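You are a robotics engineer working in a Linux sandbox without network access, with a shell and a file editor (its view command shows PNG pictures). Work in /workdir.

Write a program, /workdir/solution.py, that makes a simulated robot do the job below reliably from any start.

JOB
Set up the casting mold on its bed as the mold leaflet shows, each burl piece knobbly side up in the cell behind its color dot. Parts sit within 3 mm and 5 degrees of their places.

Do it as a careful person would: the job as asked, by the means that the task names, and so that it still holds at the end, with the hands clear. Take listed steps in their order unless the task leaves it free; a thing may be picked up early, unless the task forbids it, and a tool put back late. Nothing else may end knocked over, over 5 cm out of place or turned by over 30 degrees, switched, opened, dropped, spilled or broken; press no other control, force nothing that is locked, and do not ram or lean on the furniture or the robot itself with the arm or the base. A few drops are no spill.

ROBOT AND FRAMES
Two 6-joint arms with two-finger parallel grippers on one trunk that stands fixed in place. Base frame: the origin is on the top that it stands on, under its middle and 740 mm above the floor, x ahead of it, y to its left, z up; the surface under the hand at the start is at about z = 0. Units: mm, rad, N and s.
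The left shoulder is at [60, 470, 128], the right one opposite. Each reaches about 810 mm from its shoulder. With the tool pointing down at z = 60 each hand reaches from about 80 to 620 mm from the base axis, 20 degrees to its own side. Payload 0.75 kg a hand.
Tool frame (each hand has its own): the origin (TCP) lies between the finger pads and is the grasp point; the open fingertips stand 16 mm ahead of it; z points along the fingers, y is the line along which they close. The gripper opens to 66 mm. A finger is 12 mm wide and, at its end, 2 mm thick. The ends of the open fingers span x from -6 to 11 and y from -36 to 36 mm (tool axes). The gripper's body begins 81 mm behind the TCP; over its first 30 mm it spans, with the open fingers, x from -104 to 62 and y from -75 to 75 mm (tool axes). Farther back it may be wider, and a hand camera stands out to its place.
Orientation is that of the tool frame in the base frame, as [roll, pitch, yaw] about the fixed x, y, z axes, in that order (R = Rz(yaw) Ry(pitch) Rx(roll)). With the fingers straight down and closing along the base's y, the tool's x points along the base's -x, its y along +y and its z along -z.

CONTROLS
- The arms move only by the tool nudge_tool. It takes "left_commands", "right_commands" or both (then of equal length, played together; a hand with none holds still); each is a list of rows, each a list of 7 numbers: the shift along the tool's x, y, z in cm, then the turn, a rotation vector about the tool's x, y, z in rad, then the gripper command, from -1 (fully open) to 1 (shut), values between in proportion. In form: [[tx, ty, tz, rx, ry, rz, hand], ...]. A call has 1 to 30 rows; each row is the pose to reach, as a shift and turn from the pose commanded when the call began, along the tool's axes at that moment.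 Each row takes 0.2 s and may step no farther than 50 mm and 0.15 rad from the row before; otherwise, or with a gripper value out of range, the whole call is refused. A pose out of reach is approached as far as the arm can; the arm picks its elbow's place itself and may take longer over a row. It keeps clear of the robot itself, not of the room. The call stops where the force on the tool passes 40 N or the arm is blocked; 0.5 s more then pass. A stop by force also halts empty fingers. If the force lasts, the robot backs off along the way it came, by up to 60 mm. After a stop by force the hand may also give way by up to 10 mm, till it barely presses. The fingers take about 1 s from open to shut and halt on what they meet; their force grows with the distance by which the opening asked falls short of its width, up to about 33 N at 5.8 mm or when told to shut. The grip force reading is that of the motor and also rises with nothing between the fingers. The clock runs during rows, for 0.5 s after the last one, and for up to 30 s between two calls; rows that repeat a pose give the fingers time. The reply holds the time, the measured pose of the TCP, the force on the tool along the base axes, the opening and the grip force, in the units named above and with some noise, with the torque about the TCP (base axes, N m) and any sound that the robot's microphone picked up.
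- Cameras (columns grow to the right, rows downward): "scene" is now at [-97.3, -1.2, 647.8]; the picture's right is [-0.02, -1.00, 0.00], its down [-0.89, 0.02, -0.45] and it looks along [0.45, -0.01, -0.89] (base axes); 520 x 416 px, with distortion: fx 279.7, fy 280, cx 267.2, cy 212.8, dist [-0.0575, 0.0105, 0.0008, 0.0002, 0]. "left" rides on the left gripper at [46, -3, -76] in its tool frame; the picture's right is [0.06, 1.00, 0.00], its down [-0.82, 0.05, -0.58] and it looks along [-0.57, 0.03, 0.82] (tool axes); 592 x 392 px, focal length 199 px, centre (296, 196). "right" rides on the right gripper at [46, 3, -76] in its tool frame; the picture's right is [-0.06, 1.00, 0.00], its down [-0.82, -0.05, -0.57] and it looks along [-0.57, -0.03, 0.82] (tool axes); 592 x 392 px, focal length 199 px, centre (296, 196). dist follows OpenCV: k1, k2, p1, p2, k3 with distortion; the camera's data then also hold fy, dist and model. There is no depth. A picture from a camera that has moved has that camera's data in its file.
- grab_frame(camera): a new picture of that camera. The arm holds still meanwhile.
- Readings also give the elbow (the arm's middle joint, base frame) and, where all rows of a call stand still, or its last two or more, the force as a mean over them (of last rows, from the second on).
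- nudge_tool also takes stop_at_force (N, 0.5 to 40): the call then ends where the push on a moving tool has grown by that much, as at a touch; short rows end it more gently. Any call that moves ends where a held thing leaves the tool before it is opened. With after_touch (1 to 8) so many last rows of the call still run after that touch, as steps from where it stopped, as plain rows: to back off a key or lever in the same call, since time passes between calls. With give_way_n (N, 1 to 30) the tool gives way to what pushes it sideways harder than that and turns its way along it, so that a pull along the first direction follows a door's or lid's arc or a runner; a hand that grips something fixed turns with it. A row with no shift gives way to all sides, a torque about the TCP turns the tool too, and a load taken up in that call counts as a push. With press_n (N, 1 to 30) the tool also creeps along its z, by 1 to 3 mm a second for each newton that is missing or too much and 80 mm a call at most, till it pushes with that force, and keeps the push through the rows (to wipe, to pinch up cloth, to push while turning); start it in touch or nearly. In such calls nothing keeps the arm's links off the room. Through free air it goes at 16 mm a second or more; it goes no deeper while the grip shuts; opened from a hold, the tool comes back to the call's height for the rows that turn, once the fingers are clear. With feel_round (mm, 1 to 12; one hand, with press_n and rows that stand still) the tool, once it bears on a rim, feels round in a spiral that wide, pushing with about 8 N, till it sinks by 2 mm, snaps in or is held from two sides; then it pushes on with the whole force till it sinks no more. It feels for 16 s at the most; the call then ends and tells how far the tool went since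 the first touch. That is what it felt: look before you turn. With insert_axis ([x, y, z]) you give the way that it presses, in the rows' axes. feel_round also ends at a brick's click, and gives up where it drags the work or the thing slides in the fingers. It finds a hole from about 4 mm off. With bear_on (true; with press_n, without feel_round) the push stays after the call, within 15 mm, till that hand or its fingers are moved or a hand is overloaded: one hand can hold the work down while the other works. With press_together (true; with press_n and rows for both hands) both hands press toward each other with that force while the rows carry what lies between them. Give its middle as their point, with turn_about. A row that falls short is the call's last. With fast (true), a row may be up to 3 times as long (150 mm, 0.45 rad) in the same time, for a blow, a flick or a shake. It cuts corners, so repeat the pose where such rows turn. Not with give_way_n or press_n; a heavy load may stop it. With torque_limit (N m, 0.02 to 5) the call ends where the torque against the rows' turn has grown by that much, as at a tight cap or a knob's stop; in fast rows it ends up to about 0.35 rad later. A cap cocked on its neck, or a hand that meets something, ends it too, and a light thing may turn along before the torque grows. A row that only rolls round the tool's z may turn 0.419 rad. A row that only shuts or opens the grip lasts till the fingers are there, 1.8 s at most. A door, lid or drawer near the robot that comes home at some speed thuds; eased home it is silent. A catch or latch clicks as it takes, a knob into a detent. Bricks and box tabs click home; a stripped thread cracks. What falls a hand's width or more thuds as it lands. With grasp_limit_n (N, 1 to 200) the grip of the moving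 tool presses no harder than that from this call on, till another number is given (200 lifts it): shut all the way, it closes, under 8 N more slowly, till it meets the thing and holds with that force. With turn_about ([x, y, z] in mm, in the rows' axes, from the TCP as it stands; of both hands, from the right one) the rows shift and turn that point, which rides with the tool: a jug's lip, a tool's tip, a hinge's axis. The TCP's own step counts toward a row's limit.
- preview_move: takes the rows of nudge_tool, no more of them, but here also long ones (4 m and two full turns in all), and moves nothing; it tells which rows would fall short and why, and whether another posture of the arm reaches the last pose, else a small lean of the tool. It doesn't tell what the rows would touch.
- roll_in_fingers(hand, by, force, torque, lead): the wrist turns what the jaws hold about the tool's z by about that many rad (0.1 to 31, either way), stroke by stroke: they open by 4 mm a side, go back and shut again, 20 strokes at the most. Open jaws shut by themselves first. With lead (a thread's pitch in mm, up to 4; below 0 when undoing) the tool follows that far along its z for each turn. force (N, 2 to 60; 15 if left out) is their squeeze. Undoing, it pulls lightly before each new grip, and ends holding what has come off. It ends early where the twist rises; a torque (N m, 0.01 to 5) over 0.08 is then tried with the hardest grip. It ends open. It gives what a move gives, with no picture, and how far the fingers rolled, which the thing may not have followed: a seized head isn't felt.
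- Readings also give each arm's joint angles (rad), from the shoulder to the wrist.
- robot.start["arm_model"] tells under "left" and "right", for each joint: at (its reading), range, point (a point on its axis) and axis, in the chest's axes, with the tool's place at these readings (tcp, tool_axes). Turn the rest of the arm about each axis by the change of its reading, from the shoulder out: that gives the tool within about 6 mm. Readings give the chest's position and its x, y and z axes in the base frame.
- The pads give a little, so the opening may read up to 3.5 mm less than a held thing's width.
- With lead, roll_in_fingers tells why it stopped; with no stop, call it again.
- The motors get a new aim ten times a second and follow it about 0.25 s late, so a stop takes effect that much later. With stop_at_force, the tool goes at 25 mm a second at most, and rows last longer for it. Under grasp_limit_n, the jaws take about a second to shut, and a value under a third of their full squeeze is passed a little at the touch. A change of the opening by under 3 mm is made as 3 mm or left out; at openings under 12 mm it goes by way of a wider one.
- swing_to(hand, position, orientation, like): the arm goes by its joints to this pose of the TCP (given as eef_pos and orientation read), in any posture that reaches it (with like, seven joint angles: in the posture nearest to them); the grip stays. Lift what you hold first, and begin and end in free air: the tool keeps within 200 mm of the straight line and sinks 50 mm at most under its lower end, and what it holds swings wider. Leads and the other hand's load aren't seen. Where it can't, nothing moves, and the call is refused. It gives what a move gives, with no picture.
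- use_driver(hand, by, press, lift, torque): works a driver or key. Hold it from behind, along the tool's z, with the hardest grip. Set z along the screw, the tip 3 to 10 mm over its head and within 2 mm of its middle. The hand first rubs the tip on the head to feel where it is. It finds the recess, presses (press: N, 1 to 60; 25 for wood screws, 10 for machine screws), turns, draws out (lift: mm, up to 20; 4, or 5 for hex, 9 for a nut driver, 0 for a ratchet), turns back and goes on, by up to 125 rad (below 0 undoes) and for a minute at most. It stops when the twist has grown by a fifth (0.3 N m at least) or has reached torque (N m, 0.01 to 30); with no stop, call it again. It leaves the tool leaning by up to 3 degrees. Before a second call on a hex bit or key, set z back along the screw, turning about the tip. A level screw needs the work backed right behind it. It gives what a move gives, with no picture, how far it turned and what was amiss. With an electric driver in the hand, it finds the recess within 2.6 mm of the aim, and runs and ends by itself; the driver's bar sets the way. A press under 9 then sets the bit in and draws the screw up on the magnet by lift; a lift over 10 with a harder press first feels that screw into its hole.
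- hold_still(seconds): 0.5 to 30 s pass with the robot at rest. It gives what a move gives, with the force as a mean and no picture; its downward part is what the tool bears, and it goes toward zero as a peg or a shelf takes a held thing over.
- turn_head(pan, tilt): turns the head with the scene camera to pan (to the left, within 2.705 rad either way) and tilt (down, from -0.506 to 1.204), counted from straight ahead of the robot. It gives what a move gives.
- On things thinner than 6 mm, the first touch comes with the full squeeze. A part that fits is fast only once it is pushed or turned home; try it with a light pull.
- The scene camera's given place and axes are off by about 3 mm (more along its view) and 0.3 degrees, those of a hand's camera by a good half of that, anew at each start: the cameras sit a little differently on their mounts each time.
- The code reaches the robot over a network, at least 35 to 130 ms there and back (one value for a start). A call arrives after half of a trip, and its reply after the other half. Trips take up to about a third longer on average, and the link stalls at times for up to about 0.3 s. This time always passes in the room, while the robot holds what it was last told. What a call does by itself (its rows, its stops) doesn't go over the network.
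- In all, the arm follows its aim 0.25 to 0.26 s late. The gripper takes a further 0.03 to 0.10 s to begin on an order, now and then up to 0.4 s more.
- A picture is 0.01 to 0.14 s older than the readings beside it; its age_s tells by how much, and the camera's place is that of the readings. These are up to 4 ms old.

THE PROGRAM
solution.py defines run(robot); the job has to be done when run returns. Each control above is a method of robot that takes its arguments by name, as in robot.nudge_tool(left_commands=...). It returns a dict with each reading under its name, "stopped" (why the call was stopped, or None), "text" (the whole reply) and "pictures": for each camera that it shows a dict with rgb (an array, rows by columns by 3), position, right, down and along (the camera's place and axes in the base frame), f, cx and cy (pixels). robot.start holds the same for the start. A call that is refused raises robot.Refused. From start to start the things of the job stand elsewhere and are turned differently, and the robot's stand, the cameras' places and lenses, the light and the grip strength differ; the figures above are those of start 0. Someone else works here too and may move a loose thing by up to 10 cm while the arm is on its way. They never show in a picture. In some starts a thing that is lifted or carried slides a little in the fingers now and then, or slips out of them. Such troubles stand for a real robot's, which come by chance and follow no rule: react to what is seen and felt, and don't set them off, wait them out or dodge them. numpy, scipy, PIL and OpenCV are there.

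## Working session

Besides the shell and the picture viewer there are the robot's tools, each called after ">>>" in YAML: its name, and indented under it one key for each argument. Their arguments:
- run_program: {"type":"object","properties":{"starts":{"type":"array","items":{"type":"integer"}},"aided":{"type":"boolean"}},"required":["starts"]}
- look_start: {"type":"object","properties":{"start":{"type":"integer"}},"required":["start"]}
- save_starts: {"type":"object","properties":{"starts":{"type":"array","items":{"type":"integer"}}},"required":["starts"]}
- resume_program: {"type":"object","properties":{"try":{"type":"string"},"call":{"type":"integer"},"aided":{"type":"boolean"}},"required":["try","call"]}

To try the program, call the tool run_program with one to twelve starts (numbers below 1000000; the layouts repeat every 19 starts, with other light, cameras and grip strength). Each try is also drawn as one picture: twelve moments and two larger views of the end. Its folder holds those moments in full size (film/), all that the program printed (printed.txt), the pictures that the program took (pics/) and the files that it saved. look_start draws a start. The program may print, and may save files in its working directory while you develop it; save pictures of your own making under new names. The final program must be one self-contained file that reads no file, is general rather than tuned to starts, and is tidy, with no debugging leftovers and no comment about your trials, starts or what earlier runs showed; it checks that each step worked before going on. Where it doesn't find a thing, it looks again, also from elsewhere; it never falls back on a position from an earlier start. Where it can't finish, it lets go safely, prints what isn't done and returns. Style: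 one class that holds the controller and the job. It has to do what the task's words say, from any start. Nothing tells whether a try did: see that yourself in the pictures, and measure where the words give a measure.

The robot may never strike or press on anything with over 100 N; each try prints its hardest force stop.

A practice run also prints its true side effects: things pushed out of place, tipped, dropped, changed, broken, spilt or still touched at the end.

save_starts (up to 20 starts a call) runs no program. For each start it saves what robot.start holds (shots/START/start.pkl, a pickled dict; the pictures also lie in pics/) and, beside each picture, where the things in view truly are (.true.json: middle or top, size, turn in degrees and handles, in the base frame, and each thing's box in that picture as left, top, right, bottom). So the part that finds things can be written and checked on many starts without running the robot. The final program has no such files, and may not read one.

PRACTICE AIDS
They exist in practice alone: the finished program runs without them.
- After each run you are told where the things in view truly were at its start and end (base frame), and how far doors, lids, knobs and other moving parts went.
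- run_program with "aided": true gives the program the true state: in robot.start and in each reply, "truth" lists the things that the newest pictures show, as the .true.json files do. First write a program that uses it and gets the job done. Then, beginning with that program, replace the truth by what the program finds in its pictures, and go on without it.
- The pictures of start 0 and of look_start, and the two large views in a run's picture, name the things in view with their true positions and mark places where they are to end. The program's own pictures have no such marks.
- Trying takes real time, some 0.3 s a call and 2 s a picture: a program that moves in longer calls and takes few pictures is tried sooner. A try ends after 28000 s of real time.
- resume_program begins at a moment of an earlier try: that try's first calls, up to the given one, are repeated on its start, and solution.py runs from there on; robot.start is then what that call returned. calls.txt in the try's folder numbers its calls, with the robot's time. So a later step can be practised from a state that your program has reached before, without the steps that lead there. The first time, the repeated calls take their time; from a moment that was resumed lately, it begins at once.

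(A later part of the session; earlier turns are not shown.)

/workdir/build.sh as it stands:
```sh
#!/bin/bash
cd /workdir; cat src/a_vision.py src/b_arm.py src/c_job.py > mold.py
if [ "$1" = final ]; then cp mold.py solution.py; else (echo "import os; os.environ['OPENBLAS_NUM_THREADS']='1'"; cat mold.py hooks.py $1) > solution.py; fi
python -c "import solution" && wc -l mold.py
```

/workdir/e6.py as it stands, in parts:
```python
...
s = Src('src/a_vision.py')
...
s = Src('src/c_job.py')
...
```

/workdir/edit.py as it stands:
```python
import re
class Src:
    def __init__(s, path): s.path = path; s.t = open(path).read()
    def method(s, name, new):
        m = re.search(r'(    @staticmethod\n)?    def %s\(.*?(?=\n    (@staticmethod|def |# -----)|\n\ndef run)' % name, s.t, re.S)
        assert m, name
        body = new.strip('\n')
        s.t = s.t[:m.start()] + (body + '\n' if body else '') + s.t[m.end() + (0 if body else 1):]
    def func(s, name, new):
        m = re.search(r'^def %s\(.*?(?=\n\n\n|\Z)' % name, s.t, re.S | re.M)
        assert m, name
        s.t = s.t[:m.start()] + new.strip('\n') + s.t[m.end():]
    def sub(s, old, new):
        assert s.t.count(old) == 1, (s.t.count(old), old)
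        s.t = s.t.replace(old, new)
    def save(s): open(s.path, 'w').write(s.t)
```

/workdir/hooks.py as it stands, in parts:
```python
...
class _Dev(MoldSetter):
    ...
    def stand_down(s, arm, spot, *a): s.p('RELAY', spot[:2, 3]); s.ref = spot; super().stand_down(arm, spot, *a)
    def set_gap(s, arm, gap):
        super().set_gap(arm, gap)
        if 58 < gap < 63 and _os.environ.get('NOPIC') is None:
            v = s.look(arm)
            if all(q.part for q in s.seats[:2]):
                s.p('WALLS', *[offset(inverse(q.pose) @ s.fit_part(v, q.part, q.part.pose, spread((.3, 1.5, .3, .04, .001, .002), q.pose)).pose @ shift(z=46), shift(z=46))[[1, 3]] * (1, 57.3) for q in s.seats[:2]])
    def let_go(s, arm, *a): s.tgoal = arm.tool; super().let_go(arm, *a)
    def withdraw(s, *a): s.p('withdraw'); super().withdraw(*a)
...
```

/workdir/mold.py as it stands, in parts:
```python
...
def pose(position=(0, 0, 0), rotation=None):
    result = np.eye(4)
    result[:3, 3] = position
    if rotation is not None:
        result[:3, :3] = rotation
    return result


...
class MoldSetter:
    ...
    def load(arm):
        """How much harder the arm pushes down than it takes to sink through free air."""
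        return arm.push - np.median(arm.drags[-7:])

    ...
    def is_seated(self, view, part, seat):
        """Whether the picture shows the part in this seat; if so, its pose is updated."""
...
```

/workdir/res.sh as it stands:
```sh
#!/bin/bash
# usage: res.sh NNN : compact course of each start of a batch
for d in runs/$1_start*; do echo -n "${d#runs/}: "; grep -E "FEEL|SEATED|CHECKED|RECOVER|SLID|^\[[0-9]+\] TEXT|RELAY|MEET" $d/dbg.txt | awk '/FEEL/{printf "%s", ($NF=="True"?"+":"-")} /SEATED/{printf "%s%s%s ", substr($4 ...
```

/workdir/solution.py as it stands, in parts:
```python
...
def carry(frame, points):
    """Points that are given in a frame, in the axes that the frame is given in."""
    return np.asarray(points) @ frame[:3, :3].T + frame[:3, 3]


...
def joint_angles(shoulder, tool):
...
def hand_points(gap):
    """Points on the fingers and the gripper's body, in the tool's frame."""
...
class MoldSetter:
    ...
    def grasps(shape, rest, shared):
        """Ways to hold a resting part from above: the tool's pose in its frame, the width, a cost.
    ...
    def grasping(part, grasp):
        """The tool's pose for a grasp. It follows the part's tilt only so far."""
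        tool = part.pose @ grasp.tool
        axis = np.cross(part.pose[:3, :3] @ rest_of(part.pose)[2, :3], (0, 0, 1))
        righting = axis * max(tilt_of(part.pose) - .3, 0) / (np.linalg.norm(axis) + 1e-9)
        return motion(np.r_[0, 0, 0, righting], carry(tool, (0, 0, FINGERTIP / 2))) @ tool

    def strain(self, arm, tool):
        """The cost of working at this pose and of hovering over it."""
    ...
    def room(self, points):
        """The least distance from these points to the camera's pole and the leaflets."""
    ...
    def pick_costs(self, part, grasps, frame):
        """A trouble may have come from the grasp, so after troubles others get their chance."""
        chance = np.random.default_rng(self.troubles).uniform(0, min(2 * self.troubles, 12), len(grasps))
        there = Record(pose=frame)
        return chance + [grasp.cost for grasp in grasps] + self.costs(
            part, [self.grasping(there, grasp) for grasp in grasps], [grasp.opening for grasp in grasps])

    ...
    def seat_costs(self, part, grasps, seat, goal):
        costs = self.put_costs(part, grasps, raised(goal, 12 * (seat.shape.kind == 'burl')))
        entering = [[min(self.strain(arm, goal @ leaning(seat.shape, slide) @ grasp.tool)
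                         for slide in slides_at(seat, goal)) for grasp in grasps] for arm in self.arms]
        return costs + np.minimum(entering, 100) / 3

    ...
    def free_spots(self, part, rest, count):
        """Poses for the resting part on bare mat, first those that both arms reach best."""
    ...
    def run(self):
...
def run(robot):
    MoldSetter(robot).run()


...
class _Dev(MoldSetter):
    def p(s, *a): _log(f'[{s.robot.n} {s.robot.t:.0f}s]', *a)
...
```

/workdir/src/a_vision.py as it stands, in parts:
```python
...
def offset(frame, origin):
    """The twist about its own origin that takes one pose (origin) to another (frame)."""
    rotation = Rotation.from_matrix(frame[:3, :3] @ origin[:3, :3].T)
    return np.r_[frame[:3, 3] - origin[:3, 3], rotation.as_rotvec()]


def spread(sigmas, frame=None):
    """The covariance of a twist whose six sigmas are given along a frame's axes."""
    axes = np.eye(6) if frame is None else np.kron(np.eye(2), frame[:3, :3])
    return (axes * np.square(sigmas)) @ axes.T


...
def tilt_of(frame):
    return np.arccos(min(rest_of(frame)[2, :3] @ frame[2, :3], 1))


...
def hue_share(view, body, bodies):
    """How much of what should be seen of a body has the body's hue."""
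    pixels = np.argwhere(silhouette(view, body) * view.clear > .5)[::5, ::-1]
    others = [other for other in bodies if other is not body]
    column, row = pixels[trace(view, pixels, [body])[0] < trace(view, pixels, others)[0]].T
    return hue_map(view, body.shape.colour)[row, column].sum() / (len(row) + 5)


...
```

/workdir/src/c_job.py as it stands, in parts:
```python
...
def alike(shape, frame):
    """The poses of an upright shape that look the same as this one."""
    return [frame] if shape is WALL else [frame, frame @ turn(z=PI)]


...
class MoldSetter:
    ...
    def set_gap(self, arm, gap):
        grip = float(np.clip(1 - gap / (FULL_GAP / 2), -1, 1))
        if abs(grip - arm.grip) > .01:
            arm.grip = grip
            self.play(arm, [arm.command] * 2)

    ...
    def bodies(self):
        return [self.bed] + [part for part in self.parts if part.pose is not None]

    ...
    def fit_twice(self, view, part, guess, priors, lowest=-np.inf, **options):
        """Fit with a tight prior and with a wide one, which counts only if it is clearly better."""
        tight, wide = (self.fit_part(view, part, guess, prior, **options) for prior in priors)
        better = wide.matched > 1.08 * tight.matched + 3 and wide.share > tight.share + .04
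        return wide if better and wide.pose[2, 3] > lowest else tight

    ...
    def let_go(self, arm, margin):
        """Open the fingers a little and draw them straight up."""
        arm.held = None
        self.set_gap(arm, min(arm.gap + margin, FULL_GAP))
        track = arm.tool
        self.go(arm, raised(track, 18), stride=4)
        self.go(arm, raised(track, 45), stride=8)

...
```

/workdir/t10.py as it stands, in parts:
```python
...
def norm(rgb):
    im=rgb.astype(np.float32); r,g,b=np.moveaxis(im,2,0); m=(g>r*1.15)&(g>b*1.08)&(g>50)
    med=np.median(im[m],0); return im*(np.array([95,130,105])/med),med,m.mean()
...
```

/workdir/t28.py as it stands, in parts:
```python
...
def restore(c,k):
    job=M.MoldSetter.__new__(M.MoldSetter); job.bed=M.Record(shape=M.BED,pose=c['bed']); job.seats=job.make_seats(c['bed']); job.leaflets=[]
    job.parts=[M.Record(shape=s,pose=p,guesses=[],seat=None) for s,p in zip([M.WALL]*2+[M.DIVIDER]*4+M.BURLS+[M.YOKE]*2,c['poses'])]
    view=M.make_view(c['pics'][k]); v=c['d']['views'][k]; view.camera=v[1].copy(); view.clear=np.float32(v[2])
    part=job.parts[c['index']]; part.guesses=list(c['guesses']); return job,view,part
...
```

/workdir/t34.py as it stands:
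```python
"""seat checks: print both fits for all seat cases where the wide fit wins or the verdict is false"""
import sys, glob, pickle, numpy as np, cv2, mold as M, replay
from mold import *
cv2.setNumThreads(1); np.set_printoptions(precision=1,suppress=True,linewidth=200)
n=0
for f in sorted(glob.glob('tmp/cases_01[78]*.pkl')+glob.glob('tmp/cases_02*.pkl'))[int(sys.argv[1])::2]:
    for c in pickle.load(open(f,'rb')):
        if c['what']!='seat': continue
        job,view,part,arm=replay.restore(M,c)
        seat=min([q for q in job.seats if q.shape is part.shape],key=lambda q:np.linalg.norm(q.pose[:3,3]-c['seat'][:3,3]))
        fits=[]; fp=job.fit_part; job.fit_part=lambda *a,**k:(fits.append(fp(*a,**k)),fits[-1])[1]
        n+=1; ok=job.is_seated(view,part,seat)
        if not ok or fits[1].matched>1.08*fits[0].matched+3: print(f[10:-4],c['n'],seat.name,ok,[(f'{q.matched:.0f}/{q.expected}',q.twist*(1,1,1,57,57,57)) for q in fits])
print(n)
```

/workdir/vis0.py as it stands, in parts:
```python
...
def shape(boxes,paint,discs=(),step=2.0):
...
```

```bash
cd /workdir && cat > t37.py <<'E'
"""false positives of the seat check: parts that are held over or in their seats"""
import sys, glob, pickle, numpy as np, cv2, mold as M, replay
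from mold import *
cv2.setNumThreads(1); np.set_printoptions(precision=1,suppress=True)
n=0
for f in sorted(glob.glob('tmp/cases_02*.pkl'))[int(sys.argv[1])::2]:
    for c in pickle.load(open(f,'rb')):
        if c['what']!='held': continue
        job,view,part,arm=replay.restore(M,c)
        seat=min([q for q in job.seats if q.shape is part.shape],key=lambda q:np.linalg.norm(q.pose[:3,3]-part.pose[:3,3]))
        h=part.pose[2,3]-seat.pose[2,3]; n+=1
        if job.is_seated(view,part,seat): print(f[10:-4],c['n'],seat.name,'held %.1f over its seat'%h)
print(n)
E
(python t37.py 0 > tmp/a.txt & python t37.py 1 > tmp/b.txt; wait); cat tmp/a.txt tmp/b.txt | head -50
```

```text
020_start0 662 blue burl piece held 60.3 over its seat
020_start0 670 blue burl piece held 48.1 over its seat
020_start0 741 orange burl piece held 45.8 over its seat
020_start0 802 purple burl piece held 47.3 over its seat
020_start13 178 far wall held 1.7 over its seat
020_start13 838 divider 2 held 2.0 over its seat
020_start13 844 divider 2 held 2.0 over its seat
020_start13 848 divider 2 held 1.9 over its seat
020_start13 958 blue burl piece held 61.2 over its seat
020_start13 973 blue burl piece held 46.6 over its seat
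020_start13 1035 orange burl piece held 47.4 over its seat
020_start13 1106 purple burl piece held 45.9 over its seat
020_start15 294 divider 4 held 19.3 over its seat
020_start15 640 blue burl piece held 47.4 over its seat
020_start15 710 orange burl piece held 46.6 over its seat
020_start15 769 purple burl piece held 47.7 over its seat
023_start17 546 blue burl piece held 47.4 over its seat
023_start17 571 blue burl piece held -0.0 over its seat
023_start17 629 orange burl piece held 47.7 over its seat
023_start17 654 orange burl piece held 0.0 over its seat
023_start17 732 purple burl piece held 47.4 over its seat
023_start17 757 purple burl piece held 0.0 over its seat
023_start2 684 blue burl piece held 46.8 over its seat
023_start2 709 blue burl piece held 0.1 over its seat
023_start2 753 orange burl piece held 45.3 over its seat
023_start2 782 orange burl piece held -0.0 over its seat
023_start2 846 purple burl piece held 47.0 over its seat
023_start2 870 purple burl piece held 0.1 over its seat
198
020_start12 558 blue burl piece held 47.7 over its seat
020_start12 619 orange burl piece held 47.9 over its seat
020_start12 677 purple burl piece held 47.7 over its seat
020_start14 572 blue burl piece held 63.5 over its seat
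020_start14 580 blue burl piece held 47.7 over its seat
020_start14 662 orange burl piece held 48.0 over its seat
020_start14 721 purple burl piece held 46.7 over its seat
020_start14 981 left yoke held 7.4 over its seat
020_start16 693 blue burl piece held 63.3 over its seat
020_start16 700 blue burl piece held 45.8 over its seat
020_start16 775 orange burl piece held 45.1 over its seat
020_start16 840 purple burl piece held 47.5 over its seat
023_start18 655 blue burl piece held 47.4 over its seat
023_start18 679 blue burl piece held 0.1 over its seat
023_start18 725 orange burl piece held 44.2 over its seat
023_start18 749 orange burl piece held -0.0 over its seat
023_start18 783 purple burl piece held 61.6 over its seat
023_start18 789 purple burl piece held 47.8 over its seat
023_start18 817 purple burl piece held -0.4 over its seat
023_start3 462 divider 2 held 1.8 over its seat
128
```

```bash
cd /workdir && python - <<'E'
from edit import Src
j=Src('src/c_job.py')
j.method('is_seated','''
    def is_seated(self, view, part, seat):
        """Whether the picture shows the part in this seat; if so, its pose is updated."""
        goal = min(alike(part.shape, seat.pose), key=lambda goal: np.abs(goal - part.pose).sum())
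        burl = part.shape.kind == 'burl'
        sigmas = ([(2, 2, .1, .002, .002, .04), (3, 3, 4, .1, .1, .04)] if burl else
                  [(.7, .7, .2, .005, .003, .01), (1.5, 1.5, 3, .03, .02, .02)])
        priors = [spread(each, goal) for each in sigmas]
        fit = self.fit_twice(view, part, goal, priors, lowest=goal[2, 3] - 1.5)
        error = offset(fit.pose, goal)
        if burl:
            others = [body for body in self.bodies() if body is not part]
            placed = (hue_share(view, Record(shape=part.shape, pose=fit.pose), others) > .6
                      and error[2] < 8 and tilt_of(fit.pose) < .3)
        else:
            placed = np.linalg.norm(error[:3]) < 3 and np.linalg.norm(error[3:]) < .07
        seated = placed and fit.share > .56 and fit.matched > 12
        if seated:
            part.pose = fit.pose
        return seated
''')
j.save()
E
./build.sh; (python t37.py 0 > tmp/a.txt & python t37.py 1 > tmp/b.txt; wait); cat tmp/a.txt tmp/b.txt | awk '$(NF-3)>3' | head -50;  (python t34.py 0 > tmp/a.txt & python t34.py 1 > tmp/b.txt; wait); sed 's/array//g' tmp/a.txt tmp/b.txt | grep False
```

```text
1656 mold.py
020_start15 294 divider 4 held 19.3 over its seat
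023_start17 601 divider 4 False [('44/59', ([-0. , -0.6,  0.1, -0.1,  0.1,  0.7])), ('84/86', ([ 0. ,  0.9,  3.2, -5.3, -0.1, -0.3]))]
020_start12 804 left yoke False [('115/208', ([-1. ,  1.2, -0.3, -0. , -0. , -0.3])), ('125/215', ([-0.2,  0.6, -1.7, -0.5, -0.7, -0.1]))]awk: cmd. line:1: (FILENAME=- FNR=12) fatal: attempt to access field -2
```

```bash
cd /workdir && sed -i 's/fit.share > .56 and/fit.share > .55 and/' src/c_job.py && python - <<'E'
import re
h=open('hooks.py').read()
a=h.index("    def set_gap(s, arm, gap):"); b=h.index("    def let_go(s, arm")
h=h[:a]+h[b:]
open('hooks.py','w').write(h)
E
./build.sh && cp -r src keep/src_024
```

```text
1656 mold.py
```

>>> run_program:
  starts: [22,19,32,33,25,28]

```text
start 22: the program ran to its end; ended at 1630 s after 959 calls; force stops 0; side effects: none; picture: runs/024_start22/film.png
truly, at the start (base frame, mm): slotted side wall middle [443.0, 374.0, 23.0], turned -177.0 degrees; red clamp yoke middle [451.0, 270.0, 20.0], turned 128.0 degrees; slotted side wall middle [284.0, 268.0, 23.0], turned -72.0 degrees; red clamp yoke middle [394.0, 182.0, 20.0], turned 102.0 degrees; white mold divider middle [241.0, -157.0, 25.0], turned -86.0 degrees; white mold divider middle [245.0, -201.0, 25.0], turned -86.0 degrees; white mold divider middle [248.0, -245.0, 25.0], turned -86.0 degrees; white mold divider middle [251.0, -289.0, 25.0], turned -86.0 degrees; blue burl piece middle [337.0, -175.0, 17.0], turned 144.0 degrees; orange burl piece middle [459.0, -294.0, 17.0], turned 150.0 degrees; purple burl piece middle [417.0, -52.0, 17.0], turned -26.0 degrees; divider holder middle [246.0, -223.0, 8.0], turned -86.0 degrees; mold leaflet middle [580.0, -8.0, 133.0], turned -93.0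 degrees
truly, at the end (base frame, mm): slotted side wall middle [269.0, 51.0, 31.0], turned -90.0 degrees; red clamp yoke middle [311.0, 124.0, 47.0], turned -90.0 degrees; slotted side wall middle [351.0, 51.0, 31.0], turned 90.0 degrees; red clamp yoke middle [310.0, -22.0, 47.0], turned -90.0 degrees; white mold divider middle [310.0, 32.0, 34.0], turned 90.0 degrees; white mold divider middle [310.0, -6.0, 34.0], turned 90.0 degrees; white mold divider middle [310.0, 107.0, 34.0], turned 90.0 degrees; white mold divider middle [310.0, 69.0, 34.0], turned 90.0 degrees; blue burl piece middle [310.0, 88.0, 31.0], turned 90.0 degrees; orange burl piece middle [310.0, 51.0, 31.0], turned 90.0 degrees; purple burl piece middle [309.0, 12.0, 31.0], turned 90.0 degrees; white oil strainer middle [303.0, 540.0, 21.0], turned -90.0 degrees; small steel washer middle [245.0, 605.0, 21.0], turned -90.0 degrees; red exhaust valve middle [303.0, 585.0, 17.0], turned -90.0 degrees; short green vane middle [303.0, 630.0, 20.0], turned 0.0 degrees; pump parts board middle [275.0, 645.0, 12.0], turned -90.0 degrees
The mold is set up.
cpu 41 calls 959

start 19: the program ran to its end; ended at 1609 s after 994 calls; force stops 0; side effects: none; picture: runs/024_start19/film.png
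truly, at the start (base frame, mm): slotted side wall middle [106.0, 113.0, 23.0], turned -127.0 degrees; red clamp yoke middle [501.0, 302.0, 20.0], turned 134.0 degrees; slotted side wall middle [214.0, 269.0, 23.0], turned -102.0 degrees; red clamp yoke middle [349.0, 245.0, 20.0], turned -125.0 degrees; white mold divider middle [179.0, -144.0, 25.0], turned -61.0 degrees; white mold divider middle [200.0, -183.0, 25.0], turned -61.0 degrees; white mold divider middle [221.0, -222.0, 25.0], turned -61.0 degrees; white mold divider middle [242.0, -260.0, 25.0], turned -61.0 degrees; blue burl piece middle [429.0, -136.0, 17.0], turned -101.0 degrees; orange burl piece middle [423.0, -270.0, 17.0], turned -146.0 degrees; purple burl piece middle [417.0, 51.0, 17.0], turned -141.0 degrees; divider holder middle [211.0, -202.0, 8.0], turned -61.0 degrees; mold leaflet middle [593.0, -26.0, 133.0], turned -90.0 degrees
truly, at the end (base frame, mm): slotted side wall middle [269.0, 51.0, 31.0], turned -90.0 degrees; red clamp yoke middle [310.0, -22.0, 47.0], turned 90.0 degrees; slotted side wall middle [351.0, 51.0, 31.0], turned 90.0 degrees; red clamp yoke middle [310.0, 124.0, 47.0], turned -90.0 degrees; white mold divider middle [309.0, -6.0, 34.0], turned -90.0 degrees; white mold divider middle [310.0, 31.0, 34.0], turned 90.0 degrees; white mold divider middle [310.0, 107.0, 34.0], turned -90.0 degrees; white mold divider middle [310.0, 69.0, 34.0], turned 90.0 degrees; blue burl piece middle [310.0, 87.0, 31.0], turned 89.0 degrees; orange burl piece middle [310.0, 49.0, 31.0], turned -88.0 degrees; purple burl piece middle [310.0, 13.0, 31.0], turned -90.0 degrees; white oil strainer middle [303.0, 540.0, 21.0], turned -90.0 degrees; small steel washer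 middle [245.0, 605.0, 21.0], turned -90.0 degrees; red exhaust valve middle [303.0, 585.0, 17.0], turned -90.0 degrees; short green vane middle [303.0, 630.0, 20.0], turned 0.0 degrees; small steel washer middle [245.0, 665.0, 21.0], turned -90.0 degrees
The mold is set up.
cpu 42 calls 994

start 32: the program crashed; ended at 2127 s after 1370 calls; force stops 0; side effects: none; picture: runs/024_start32/film.png
truly, at the start (base frame, mm): slotted side wall middle [76.0, 167.0, 23.0], turned 113.0 degrees; red clamp yoke middle [486.0, 335.0, 20.0], turned -47.0 degrees; slotted side wall middle [287.0, 224.0, 23.0], turned -23.0 degrees; red clamp yoke middle [387.0, 104.0, 20.0], turned -18.0 degrees; white mold divider middle [92.0, -122.0, 25.0], turned -73.0 degrees; white mold divider middle [105.0, -164.0, 25.0], turned -73.0 degrees; white mold divider middle [118.0, -206.0, 25.0], turned -73.0 degrees; white mold divider middle [131.0, -248.0, 25.0], turned -73.0 degrees; blue burl piece middle [388.0, -176.0, 17.0], turned 152.0 degrees; orange burl piece middle [229.0, -305.0, 17.0], turned -21.0 degrees; purple burl piece middle [246.0, -152.0, 17.0], turned -97.0 degrees; mold leaflet middle [555.0, 48.0, 133.0], turned -89.0 degrees; divider holder middle [111.0, -185.0, 8.0], turned -73.0 degrees
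truly, at the end (base frame, mm): slotted side wall middle [219.0, 50.0, 31.0], turned -90.0 degrees; red clamp yoke middle [486.0, 335.0, 20.0], turned -47.0 degrees; slotted side wall middle [301.0, 50.0, 31.0], turned 90.0 degrees; red clamp yoke middle [260.0, 122.0, 47.0], turned -90.0 degrees; white mold divider middle [260.0, 107.0, 34.0], turned 90.0 degrees; white mold divider middle [260.0, 69.0, 34.0], turned -90.0 degrees; white mold divider middle [260.0, 31.0, 34.0], turned -90.0 degrees; white mold divider middle [260.0, -7.0, 34.0], turned 90.0 degrees; blue burl piece middle [259.0, 88.0, 31.0], turned 90.0 degrees; orange burl piece middle [260.0, 49.0, 31.0], turned -90.0 degrees; purple burl piece middle [261.0, 11.0, 31.0], turned 88.0 degrees; red rim gasket middle [260.0, -690.0, 5.0], turned -90.0 degrees; flat black gasket middle [90.0, -690.0, 14.0], turned -90.0 degrees; gasket rest middle [90.0, -690.0, 6.0], turned -90.0 degrees; mold leaflet middle [555.0, 48.0, 133.0], turned -89.0 degrees; clear chamber tube middle [260.0, -840.0, 55.0], turned -90.0 degrees
Trouble: there is no way to move the yoke
cpu 54 calls 1370
Traceback (most recent call last):
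  File "solution.py", line 1762, in run
    try: job.run()
         ~~~~~~~^^
  File "solution.py", line 1633, in run
    self.work()
    ~~~~~~~~~^^
  File "solution.py", line 1742, in work
    try: return super().work()
                ~~~~~~~~~~~~^^
  File "solution.py", line 1627, in work
    self.advance([seat for seat in empty if seat.shape is empty[0].shape])
    ~~~~~~~~~~~~^^^^^^^^^^^^^^^^^^^^^^^^^^^^^^^^^^^^^^^^^^^^^^^^^^^^^^^^^^
  File "solution.py", line 1567, in advance
    self.search(shape)
    ~~~~~~~~~~~^^^^^^^
  File "solution.py", line 1219, in search
    self.spot_missing(view)
    ~~~~~~~~~~~~~~~~~^^^^^^
  File "solution.py", line 846, in spot_missing
    taken = find_leaflets(view)[0] | (view.clear < .5)
            ~~~~~~~~~~~~~^^^^^^
  File "solution.py", line 498, in find_leaflets
    cv2.fillConvexPoly(sheets, cv2.convexHull(np.int32(pixels)), 1)
    ~~~~~~~~~~~~~~~~~~^^^^^^^^^^^^^^^^^^^^^^^^^^^^^^^^^^^^^^^^^^^^^
cv2.error: OpenCV(4.12.0) /io/opencv/modules/imgproc/src/drawing.cpp:2404: error: (-215:Assertion failed) points.checkVector(2, CV_32S) >= 0 in function 'fillConvexPoly'

start 33: the program ran to its end; ended at 1628 s after 995 calls; force stops 0; side effects: none; picture: runs/024_start33/film.png
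truly, at the start (base frame, mm): slotted side wall middle [110.0, 29.0, 23.0], turned 104.0 degrees; red clamp yoke middle [261.0, 238.0, 20.0], turned -74.0 degrees; slotted side wall middle [420.0, 277.0, 23.0], turned -14.0 degrees; red clamp yoke middle [58.0, 201.0, 20.0], turned 2.0 degrees; white mold divider middle [183.0, -236.0, 25.0], turned -73.0 degrees; white mold divider middle [196.0, -278.0, 25.0], turned -73.0 degrees; white mold divider middle [209.0, -320.0, 25.0], turned -73.0 degrees; white mold divider middle [222.0, -362.0, 25.0], turned -73.0 degrees; blue burl piece middle [327.0, -248.0, 17.0], turned 92.0 degrees; orange burl piece middle [309.0, -348.0, 17.0], turned -54.0 degrees; purple burl piece middle [303.0, -192.0, 17.0], turned 94.0 degrees; flat middle plate middle [364.0, 475.0, 15.0], turned -90.0 degrees; plate rest middle [360.0, 475.0, 6.0], turned -90.0 degrees; white oil strainer middle [253.0, 440.0, 21.0], turned -90.0 degrees; red exhaust valve middle [253.0, 485.0, 17.0], turned -90.0 degrees; short green vane middle [253.0, 530.0, 20.0], turned 0.0 degrees
truly, at the end (base frame, mm): slotted side wall middle [301.0, -50.0, 31.0], turned 90.0 degrees; red clamp yoke middle [260.0, 24.0, 47.0], turned 90.0 degrees; slotted side wall middle [219.0, -50.0, 31.0], turned -90.0 degrees; red clamp yoke middle [260.0, -123.0, 47.0], turned 90.0 degrees; white mold divider middle [260.0, -69.0, 34.0], turned -90.0 degrees; white mold divider middle [260.0, -106.0, 34.0], turned 90.0 degrees; white mold divider middle [260.0, -31.0, 34.0], turned 90.0 degrees; white mold divider middle [260.0, 7.0, 34.0], turned 90.0 degrees; blue burl piece middle [260.0, -13.0, 31.0], turned 90.0 degrees; orange burl piece middle [259.0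, -51.0, 31.0], turned 90.0 degrees; purple burl piece middle [258.0, -88.0, 31.0], turned 89.0 degrees; small steel washer middle [195.0, 505.0, 21.0], turned -90.0 degrees; short green vane middle [253.0, 530.0, 20.0], turned 0.0 degrees; red exhaust valve middle [253.0, 485.0, 17.0], turned -90.0 degrees; white oil strainer middle [253.0, 440.0, 21.0], turned -90.0 degrees; small steel washer middle [195.0, 565.0, 21.0], turned -90.0 degrees
Trouble: the left arm stopped: stopped in row 4 (left hand): the held thing left the tool; the commanded pose is now the measured one
The mold is set up.
cpu 46 calls 995

start 25: the program ran to its end; ended at 1614 s after 975 calls; force stops 0; side effects: none; picture: runs/024_start25/film.png
truly, at the start (base frame, mm): slotted side wall middle [203.0, 266.0, 23.0], turned -125.0 degrees; red clamp yoke middle [127.0, 93.0, 20.0], turned 66.0 degrees; slotted side wall middle [368.0, 120.0, 23.0], turned -45.0 degrees; red clamp yoke middle [353.0, 382.0, 20.0], turned 131.0 degrees; white mold divider middle [115.0, -188.0, 25.0], turned -56.0 degrees; white mold divider middle [139.0, -225.0, 25.0], turned -56.0 degrees; white mold divider middle [164.0, -262.0, 25.0], turned -56.0 degrees; white mold divider middle [188.0, -298.0, 25.0], turned -56.0 degrees; blue burl piece middle [302.0, -227.0, 17.0], turned -147.0 degrees; orange burl piece middle [229.0, -429.0, 17.0], turned 156.0 degrees; purple burl piece middle [393.0, -88.0, 17.0], turned -58.0 degrees; mold leaflet middle [561.0, 62.0, 133.0], turned -89.0 degrees; divider holder middle [151.0, -243.0, 8.0], turned -56.0 degrees
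truly, at the end (base frame, mm): slotted side wall middle [219.0, -1.0, 31.0], turned -90.0 degrees; red clamp yoke middle [259.0, -73.0, 47.0], turned -89.0 degrees; slotted side wall middle [301.0, 0.0, 31.0], turned 90.0 degrees; red clamp yoke middle [260.0, 73.0, 47.0], turned 91.0 degrees; white mold divider middle [259.0, -19.0, 34.0], turned 90.0 degrees; white mold divider middle [260.0, -57.0, 34.0], turned 91.0 degrees; white mold divider middle [259.0, 19.0, 34.0], turned 90.0 degrees; white mold divider middle [259.0, 57.0, 34.0], turned 90.0 degrees; blue burl piece middle [259.0, 37.0, 31.0], turned -90.0 degrees; orange burl piece middle [260.0, 1.0, 31.0], turned 89.0 degrees; purple burl piece middle [260.0, -39.0, 31.0], turned -91.0 degrees; white oil strainer middle [253.0, 490.0, 21.0], turned -90.0 degrees; red exhaust valve middle [253.0, 535.0, 17.0], turned -90.0 degrees; small steel washer middle [195.0, 555.0, 21.0], turned -90.0 degrees; short green vane middle [253.0, 580.0, 20.0], turned 0.0 degrees; pump parts board middle [225.0, 595.0, 12.0], turned -90.0 degrees
Trouble: the right arm stopped: stopped in row 9 (right hand): the held thing left the tool; the commanded pose is now the measured one
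The mold is set up.
cpu 42 calls 975

start 28: the program ran to its end; ended at 1514 s after 922 calls; force stops 0; side effects: none; picture: runs/024_start28/film.png
truly, at the start (base frame, mm): slotted side wall middle [132.0, 93.0, 23.0], turned 6.0 degrees; red clamp yoke middle [450.0, 175.0, 20.0], turned -168.0 degrees; slotted side wall middle [328.0, 287.0, 23.0], turned -134.0 degrees; red clamp yoke middle [438.0, -10.0, 20.0], turned 32.0 degrees; white mold divider middle [153.0, -60.0, 25.0], turned -66.0 degrees; white mold divider middle [171.0, -100.0, 25.0], turned -66.0 degrees; white mold divider middle [189.0, -140.0, 25.0], turned -66.0 degrees; white mold divider middle [207.0, -180.0, 25.0], turned -66.0 degrees; blue burl piece middle [316.0, -139.0, 17.0], turned -89.0 degrees; orange burl piece middle [504.0, -229.0, 17.0], turned 141.0 degrees; purple burl piece middle [429.0, -109.0, 17.0], turned 76.0 degrees; divider holder middle [180.0, -120.0, 8.0], turned -66.0 degrees; mold leaflet middle [599.0, 79.0, 133.0], turned -88.0 degrees
truly, at the end (base frame, mm): slotted side wall middle [269.0, 51.0, 31.0], turned -90.0 degrees; red clamp yoke middle [310.0, 123.0, 47.0], turned -90.0 degrees; slotted side wall middle [351.0, 51.0, 31.0], turned 90.0 degrees; red clamp yoke middle [310.0, -23.0, 47.0], turned 90.0 degrees; white mold divider middle [310.0, 108.0, 34.0], turned 90.0 degrees; white mold divider middle [310.0, 31.0, 34.0], turned -90.0 degrees; white mold divider middle [310.0, 69.0, 34.0], turned 90.0 degrees; white mold divider middle [309.0, -7.0, 34.0], turned 90.0 degrees; blue burl piece middle [309.0, 89.0, 31.0], turned 90.0 degrees; orange burl piece middle [310.0, 51.0, 31.0], turned -90.0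 degrees; purple burl piece middle [309.0, 11.0, 31.0], turned 90.0 degrees; white oil strainer middle [303.0, 540.0, 21.0], turned -90.0 degrees; red exhaust valve middle [303.0, 585.0, 17.0], turned -90.0 degrees; short green vane middle [303.0, 630.0, 20.0], turned 0.0 degrees; pump parts board middle [275.0, 645.0, 12.0], turned -90.0 degrees; small steel washer middle [245.0, 665.0, 21.0], turned -90.0 degrees
The mold is set up.
cpu 38 calls 922
```

```bash
cd /workdir; ./res.sh 024; grep -nE "plan yoke|ident yoke|RECOVER|survey" runs/024_start32/dbg.txt | cut -c1-250 | tail -14
```

```text
024_start19: +nw +fw +d4 +d3 ++d2 down +d1 down bb ob pb +ly +ry 
024_start22: +nw +fw +d4 +d3 +d2 down +d1 down bb ob pb +ly +ry 
024_start25: ~+nw +fw +d4 +d3 +d2 +d1 bb TR[596] meet down ~ob pb +ly +ry 
024_start28: +nw +fw +d4 +d1 +d3 +d2 down bb ob pb +ly +ry 
024_start32: +nw +fw +d4 +++++++d3 +d2 down +d1 down bb ob pb +ly R[1361] 
024_start33: TR[61] meet down +nw +fw ~+d3 +d4 ~+d2 +d1 bb ~ob pb +ly ~+ry 
1:[4 7s] survey [265.11  56.83] [('wall', ([79, 173, 23], 1)), ('wall', ([293, 232, 23], 1)), ('divider', ([95, -116, 25], 1)), ('divider', ([134, -243, 25], 1)), ('divider', ([108, -159, 25], 1)), ('divider', ([121, -201, 25], 1)), ('burl', ([395, -
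1271:[1287 1995s] plan yoke [394. 112.] left left yoke cost 18 lean 0 w 13.6 0.1s
1273:[1291 2004s]   ident yoke True 4 ['113/124', '93/194', '95/207'] [-1.74  0.12  0.15  0.01  0.    0.32] z 0.2 up [ 0.   -0.01 57.3 ]
1274:[1291 2004s] plan yoke [392. 112.] left left yoke cost 17 lean 0 w 13.6 0.1s
1276:[1293 2005s]   ident yoke True 2 ['116/124', '59/168'] [ 0.07  0.49  0.19  0.   -0.   -0.01] z 0.3 up [ 0.   -0.01 57.3 ]
1338:[1358 2106s] plan yoke [494. 345.] left right yoke cost inf lean 0 w 13.6 0.4s
1340:[1361 2113s]   ident yoke True 4 ['218/228', '110/191', '108/191'] [-4.37 -2.97 -0.19 -0.16 -0.06 -0.1 ] z -0.2 up [-0.06  0.16 57.3 ]
1341:[1361 2113s] plan yoke [489. 342.] left right yoke cost inf lean 0 w 13.6 0.4s
1342:[1361 2113s] RECOVER there is no way to move the yoke
1343:[1365 2119s] survey [265.11  56.83] [('yoke', None)]
```

View /workdir/runs/024_start32/film.png

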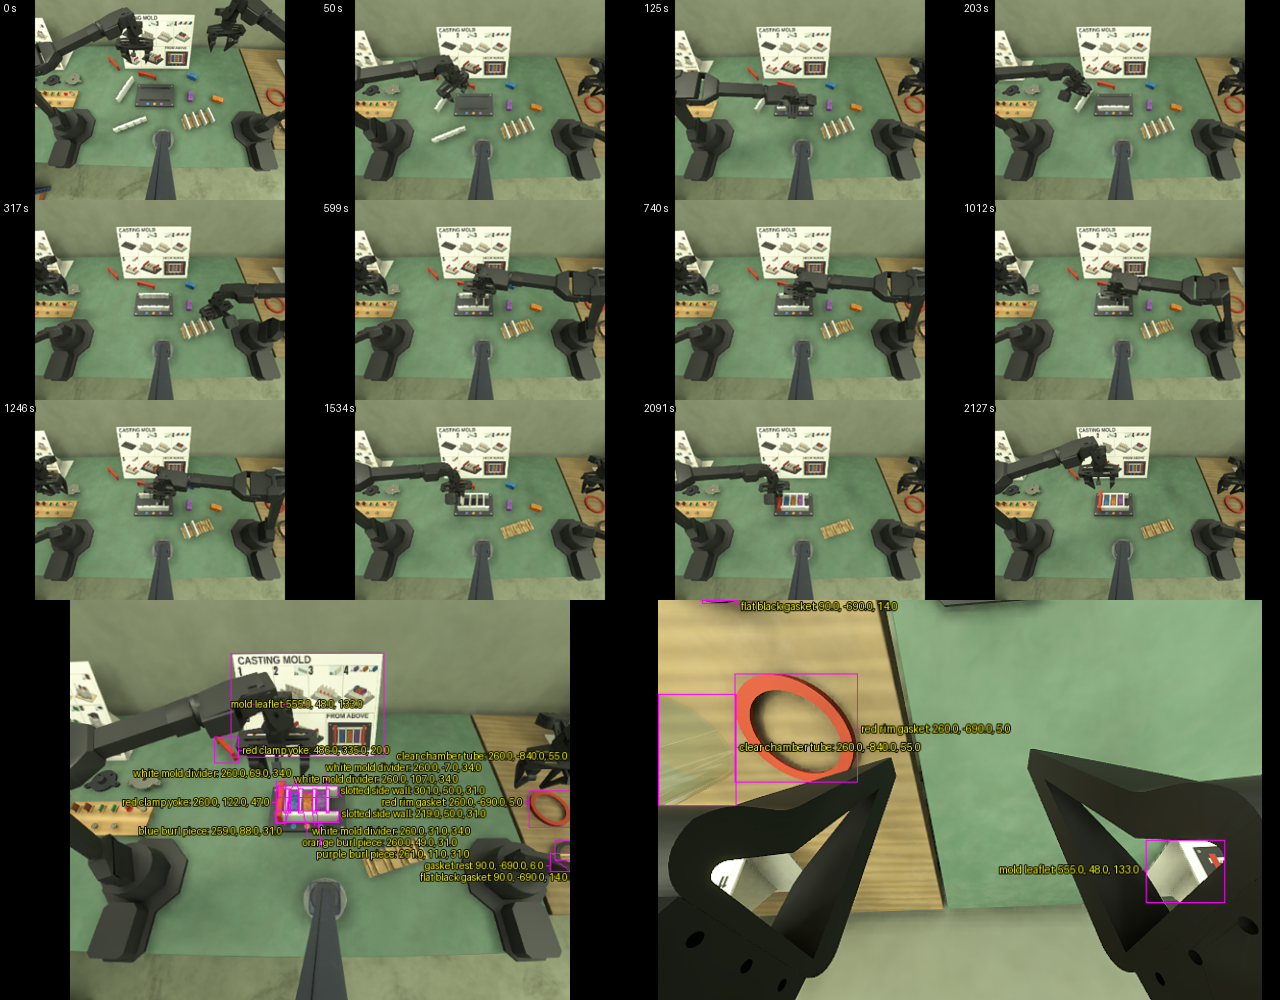

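```bash
cd /workdir && cat > rj.py <<'E'
"""rj.job(run, n): the run's own program replayed up to call n; returns (module, job)"""
import pickle, importlib.util
def job(run, upto):
    start, log = pickle.load(open(f'/workdir/runs/{run}/log.pkl', 'rb'))
    spec = importlib.util.spec_from_file_location('old', f'/workdir/runs/{run}/solution.py'); m = importlib.util.module_from_spec(spec); spec.loader.exec_module(m)
    class End(BaseException): pass
    class Fake:
        class Refused(Exception): pass
        def __init__(s): s.start = start; s.n = 0; s.t = 0; s.truth = None
        def __getattr__(s, name):
            def call(**kw):
                if s.n >= upto or log[s.n][0] != name: raise End
                s.n += 1; return log[s.n - 1][2]
            return call
    m._log = m._overlay = lambda *a, **k: None
    j = m._Dev(Fake())
    try: j.run()
    except End: pass
    return m, j
E
cat > t38.py <<'E'
import rj, numpy as np
m,j=rj.job('024_start32',1360)
print(j.leaflets)
part=[p for p in j.parts if p.shape is m.YOKE and p.seat is None][0]; print(part.pose.round(2))
G=j.grasps(m.YOKE,m.UPRIGHT,False); seat=j.seats[-1]
pick=j.pick_costs(part,G,part.pose)
for k,g in enumerate(G):
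    t=j.grasping(part,g); a=j.arms[0]
    print(k,'lean %.0f'%np.degrees(np.arcsin(-g.tool[2,0])),'strain %.0f'%j.strain(a,t),m.joint_angles(a.shoulder,t).round(2),'room %.0f'%j.room(m.carry(t,m.hand_points(g.opening))),'pick',pick[:,k].round(),'seat',[j.seat_costs(part,[g],seat,goal)[:,0].round() for goal in m.alike(m.YOKE,seat.pose)])
print([s[:2,3].round() for s in j.free_spots(part,m.UPRIGHT,24)])
E
python t38.py; awk '/plan divider/{c++} c>=3 && c<=4' runs/024_start32/dbg.txt | grep -E "plan|FEEL|SPLAY|TAP|SLID|held|withdraw|SEATED|grip" | cut -c1-170 | head -70
```

```text
[array([[ 471.48,  267.4 ],
       [ 471.18, -156.31]])]
[[  0.73  -0.68  -0.   493.68]
 [  0.68   0.73  -0.   345.13]
 [  0.    -0.     1.     0.  ]
 [  0.     0.     0.     1.  ]]
0 lean 0 strain 0 [-0.3   0.42  1.61  0.    1.11 -1.06] room 1 pick [inf inf] seat [array([20., 14.]), array([22., 15.])]
1 lean 10 strain 0 [-0.38  0.38  1.7   0.19  1.   -1.23] room -1 pick [inf inf] seat [array([17., 13.]), array([inf, 19.])]
2 lean 20 strain 0 [-0.46  0.35  1.78  0.41  0.93 -1.45] room 2 pick [inf inf] seat [array([15., 12.]), array([inf, 24.])]
3 lean 30 strain 0 [-0.54  0.35  1.84  0.66  0.91 -1.7 ] room -3 pick [inf inf] seat [array([18., 17.]), array([inf, inf])]
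4 lean -12 strain 0 [-0.22  0.5   1.5  -0.18  1.27 -0.91] room 6 pick [inf inf] seat [array([25., 17.]), array([17., 13.])]
5 lean -24 strain 1 [-0.15  0.6   1.38 -0.33  1.44 -0.81] room 3 pick [inf inf] seat [array([inf, 23.]), array([16., 14.])]
6 lean 0 strain 0 [-0.26  0.46  1.55  0.    1.13  2.13] room -2 pick [inf inf] seat [array([22., 15.]), array([20., 14.])]
7 lean 10 strain 0 [-0.19  0.53  1.45 -0.15  1.27  2.25] room 5 pick [inf inf] seat [array([inf, 19.]), array([17., 13.])]
8 lean 20 strain 1 [-0.13  0.61  1.33 -0.27  1.43  2.32] room 5 pick [inf inf] seat [array([inf, 24.]), array([15., 12.])]
9 lean 30 strain 4 [-0.08  0.71  1.21 -0.38  1.59  2.37] room 3 pick [inf inf] seat [array([inf, inf]), array([18., 17.])]
10 lean -12 strain 0 [-0.35  0.4   1.67  0.22  0.99  1.93] room 3 pick [inf inf] seat [array([17., 13.]), array([25., 17.])]
11 lean -24 strain 0 [-0.44  0.37  1.77  0.5   0.9   1.66] room -4 pick [inf inf] seat [array([16., 14.]), array([inf, 23.])]
[array([118.,  -0.]), array([ 95., -12.]), array([105.,  15.]), array([106.,  15.]), array([135., -14.]), array([122., -29.]), array([139.,  29.]), array([133., -30.]), array([120., -33.]), array([119.,  36.]), array([123., -36.]), array([129., -36.]), array([98., 44.]), array([108.,  48.]), array([132.,  45.]), array([111., -51.]), array([107.,  57.]), array([126.,  55.]), array([133., -56.]), array([99., 62.]), array([161., -55.]), array([123.,  74.]), array([201., -84.]), array([213., -86.])]
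[265 437s] plan divider [ 121. -201.] right divider 3 cost 18 lean 10 w 8.0 0.1s
[268 441s] plan divider [ 124. -200.] right divider 3 cost 18 lean 10 w 8.0 0.1s
[282 460s]   grip right 6.8 of 8.0 [ 0.6 -0.8 -0.1  0.1 -0.1 -0.2]
[287 466s]   held divider ['162/250', '170/250'] change [ 0.3 -0.6 -0.2] 
[294 475s]   held divider ['182/250', '179/250'] change [-0.  -0.6 -0.2] 
[316 515s]   TAP 15 calls -0.3 1.5 41.4 9.6 -0.4 0.1 => -1.0 0.4 35.5 9.7 -0.5 -0.0
[320 523s] FEEL divider 3 (0, 0) True
[321 523s]   SPLAY 0.0 ['158/233', '158/233', '0/0', '0/0']
[335 544s]   held divider ['139/200', '141/200'] change [ 0.2 -0.3 -0.2] 
[340 550s]   held divider ['139/200', '138/200'] change [ 0.1 -0.1  0.1] 
[345 557s]   held divider ['135/200', '136/200'] change [ 0.1 -0.1  0.1] 
[345 557s] withdraw
[369 592s]   held divider ['168/250', '169/250'] change [-0.5 -0.3 -0.5] 
[378 604s]   held divider ['187/250', '189/250'] change [0.1 0.6 0.2] 
[394 629s]   TAP 9 calls -0.1 0.0 40.5 9.3 -0.2 -0.1 => 0.4 1.6 35.5 9.5 -0.4 0.1
[398 637s] FEEL divider 3 (0.4, 0) True
[399 637s]   SPLAY 0.2 ['152/228', '155/229', '0/0', '0/0']
[412 656s]   held divider ['147/200', '147/200'] change [ 0.2 -0.3 -0.1] 
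[417 662s]   held divider ['145/200', '143/200'] change [ 0.1 -0.1  0.1] 
[423 671s]   held divider ['143/200', '143/200'] change [ 0.1 -0.1  0. ] 
[423 671s] withdraw
[447 706s]   held divider ['170/250', '167/250'] change [-0.6 -0.1 -0.5] 
[456 717s]   held divider ['177/250', '184/250'] change [0.  0.3 0.1] 
[475 752s]   TAP 13 calls 1.5 3.1 42.3 10.3 0.0 -0.3 => -0.9 0.5 36.0 9.9 -0.2 -0.0
[479 760s] FEEL divider 3 (0, 0.9) True
[481 762s]   SPLAY -0.0 ['162/233', '162/233', '0/0', '0/0']
[495 782s]   held divider ['146/200', '146/200'] change [ 0.2 -0.1 -0.2] 
[500 789s]   held divider ['147/200', '147/200'] change [ 0. -0.  0.] 
[505 795s]   held divider ['143/200', '145/200'] change [ 0.1 -0.   0.1] 
[505 795s] withdraw
[529 831s]   held divider ['169/250', '169/250'] change [-0.5 -0.1 -0.5] 
[539 844s]   held divider ['180/250', '180/250'] change [-0.   0.5  0.1] 
[558 877s]   TAP 12 calls -0.6 1.9 41.4 9.9 -0.0 -0.1 => -1.0 0.4 35.5 10.0 -0.1 0.1
[562 886s] FEEL divider 3 (0, -0.9) True
[563 886s]   SPLAY 0.2 ['150/224', '153/223', '0/0', '0/0']
[577 906s]   held divider ['142/200', '143/200'] change [ 0.1 -0.3 -0.1] 
[581 911s]   held divider ['148/200', '146/200'] change [ 0.1 -0.1  0.1] 
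[587 919s]   held divider ['144/200', '143/200'] change [ 0.1 -0.   0.1] 
[587 919s] withdraw
[611 954s]   held divider ['171/250', '168/250'] change [-0.4 -0.1 -0.4] 
[621 967s]   held divider ['179/250', '180/250'] change [-0.   0.2  0. ] 
[642 1005s]   TAP 15 calls -0.3 1.5 42.3 9.7 -0.2 0.3 => -0.8 0.1 35.7 9.8 -0.2 0.3
[646 1013s] FEEL divider 3 (0.8, 0) True
[647 1013s]   SPLAY 0.0 ['141/226', '141/226', '0/0', '0/0']
[661 1034s]   held divider ['147/200', '147/200'] change [ 0.1 -0.3 -0.2] 
[666 1040s]   held divider ['145/200', '146/200'] change [ 0.1 -0.1  0. ] 
[671 1046s]   held divider ['145/200', '144/200'] change [ 0.1 -0.   0. ] 
[671 1046s] withdraw
[695 1082s]   held divider ['172/250', '171/250'] change [-0.4 -0.1 -0.3] 
[704 1094s]   held divider ['194/250', '194/250'] change [ 0.  -0.3 -0.1] 
[725 1132s]   TAP 10 calls -0.1 2.7 42.3 10.2 -0.3 0.2 => -1.2 -0.5 36.8 9.9 -0.3 0.6
[729 1140s] FEEL divider 3 (-0.3, 0) True
[731 1142s]   SPLAY 0.1 ['154/230', '152/229', '0/0', '0/0']
[744 1160s]   held divider ['146/200', '145/200'] change [0.3 0.1 0. ] 
[750 1168s]   held divider ['143/200', '144/200'] change [0.1 0.1 0.1] 
[754 1173s]   held divider ['145/200', '144/200'] change [0. 0. 0.] 
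[754 1173s] withdraw
[778 1209s]   held divider ['165/250', '166/250'] change [-0.6  0.  -0.6] 
[788 1222s]   held divider ['190/250', '191/250'] change [-0.   0.6  0.1] 
[809 1260s]   TAP 15 calls 1.8 1.6 42.2 9.9 -0.1 0.1 => 1.3 0.3 35.5 9.8 -0.4 -0.1
[813 1269s] FEEL divider 3 (0.4, 1.5) True
[814 1269s]   SPLAY 0.0 ['163/230', '164/230', '0/0', '0/0']
[836 1299s] SEATED divider 3 True ['70/84', '70/83']  [-0.    0.64  0.01 -0.    0.   -0.24]
[836 1299s]   SPLAY 0.7 ['181/207', '181/208', '111/118', '112/118']
```

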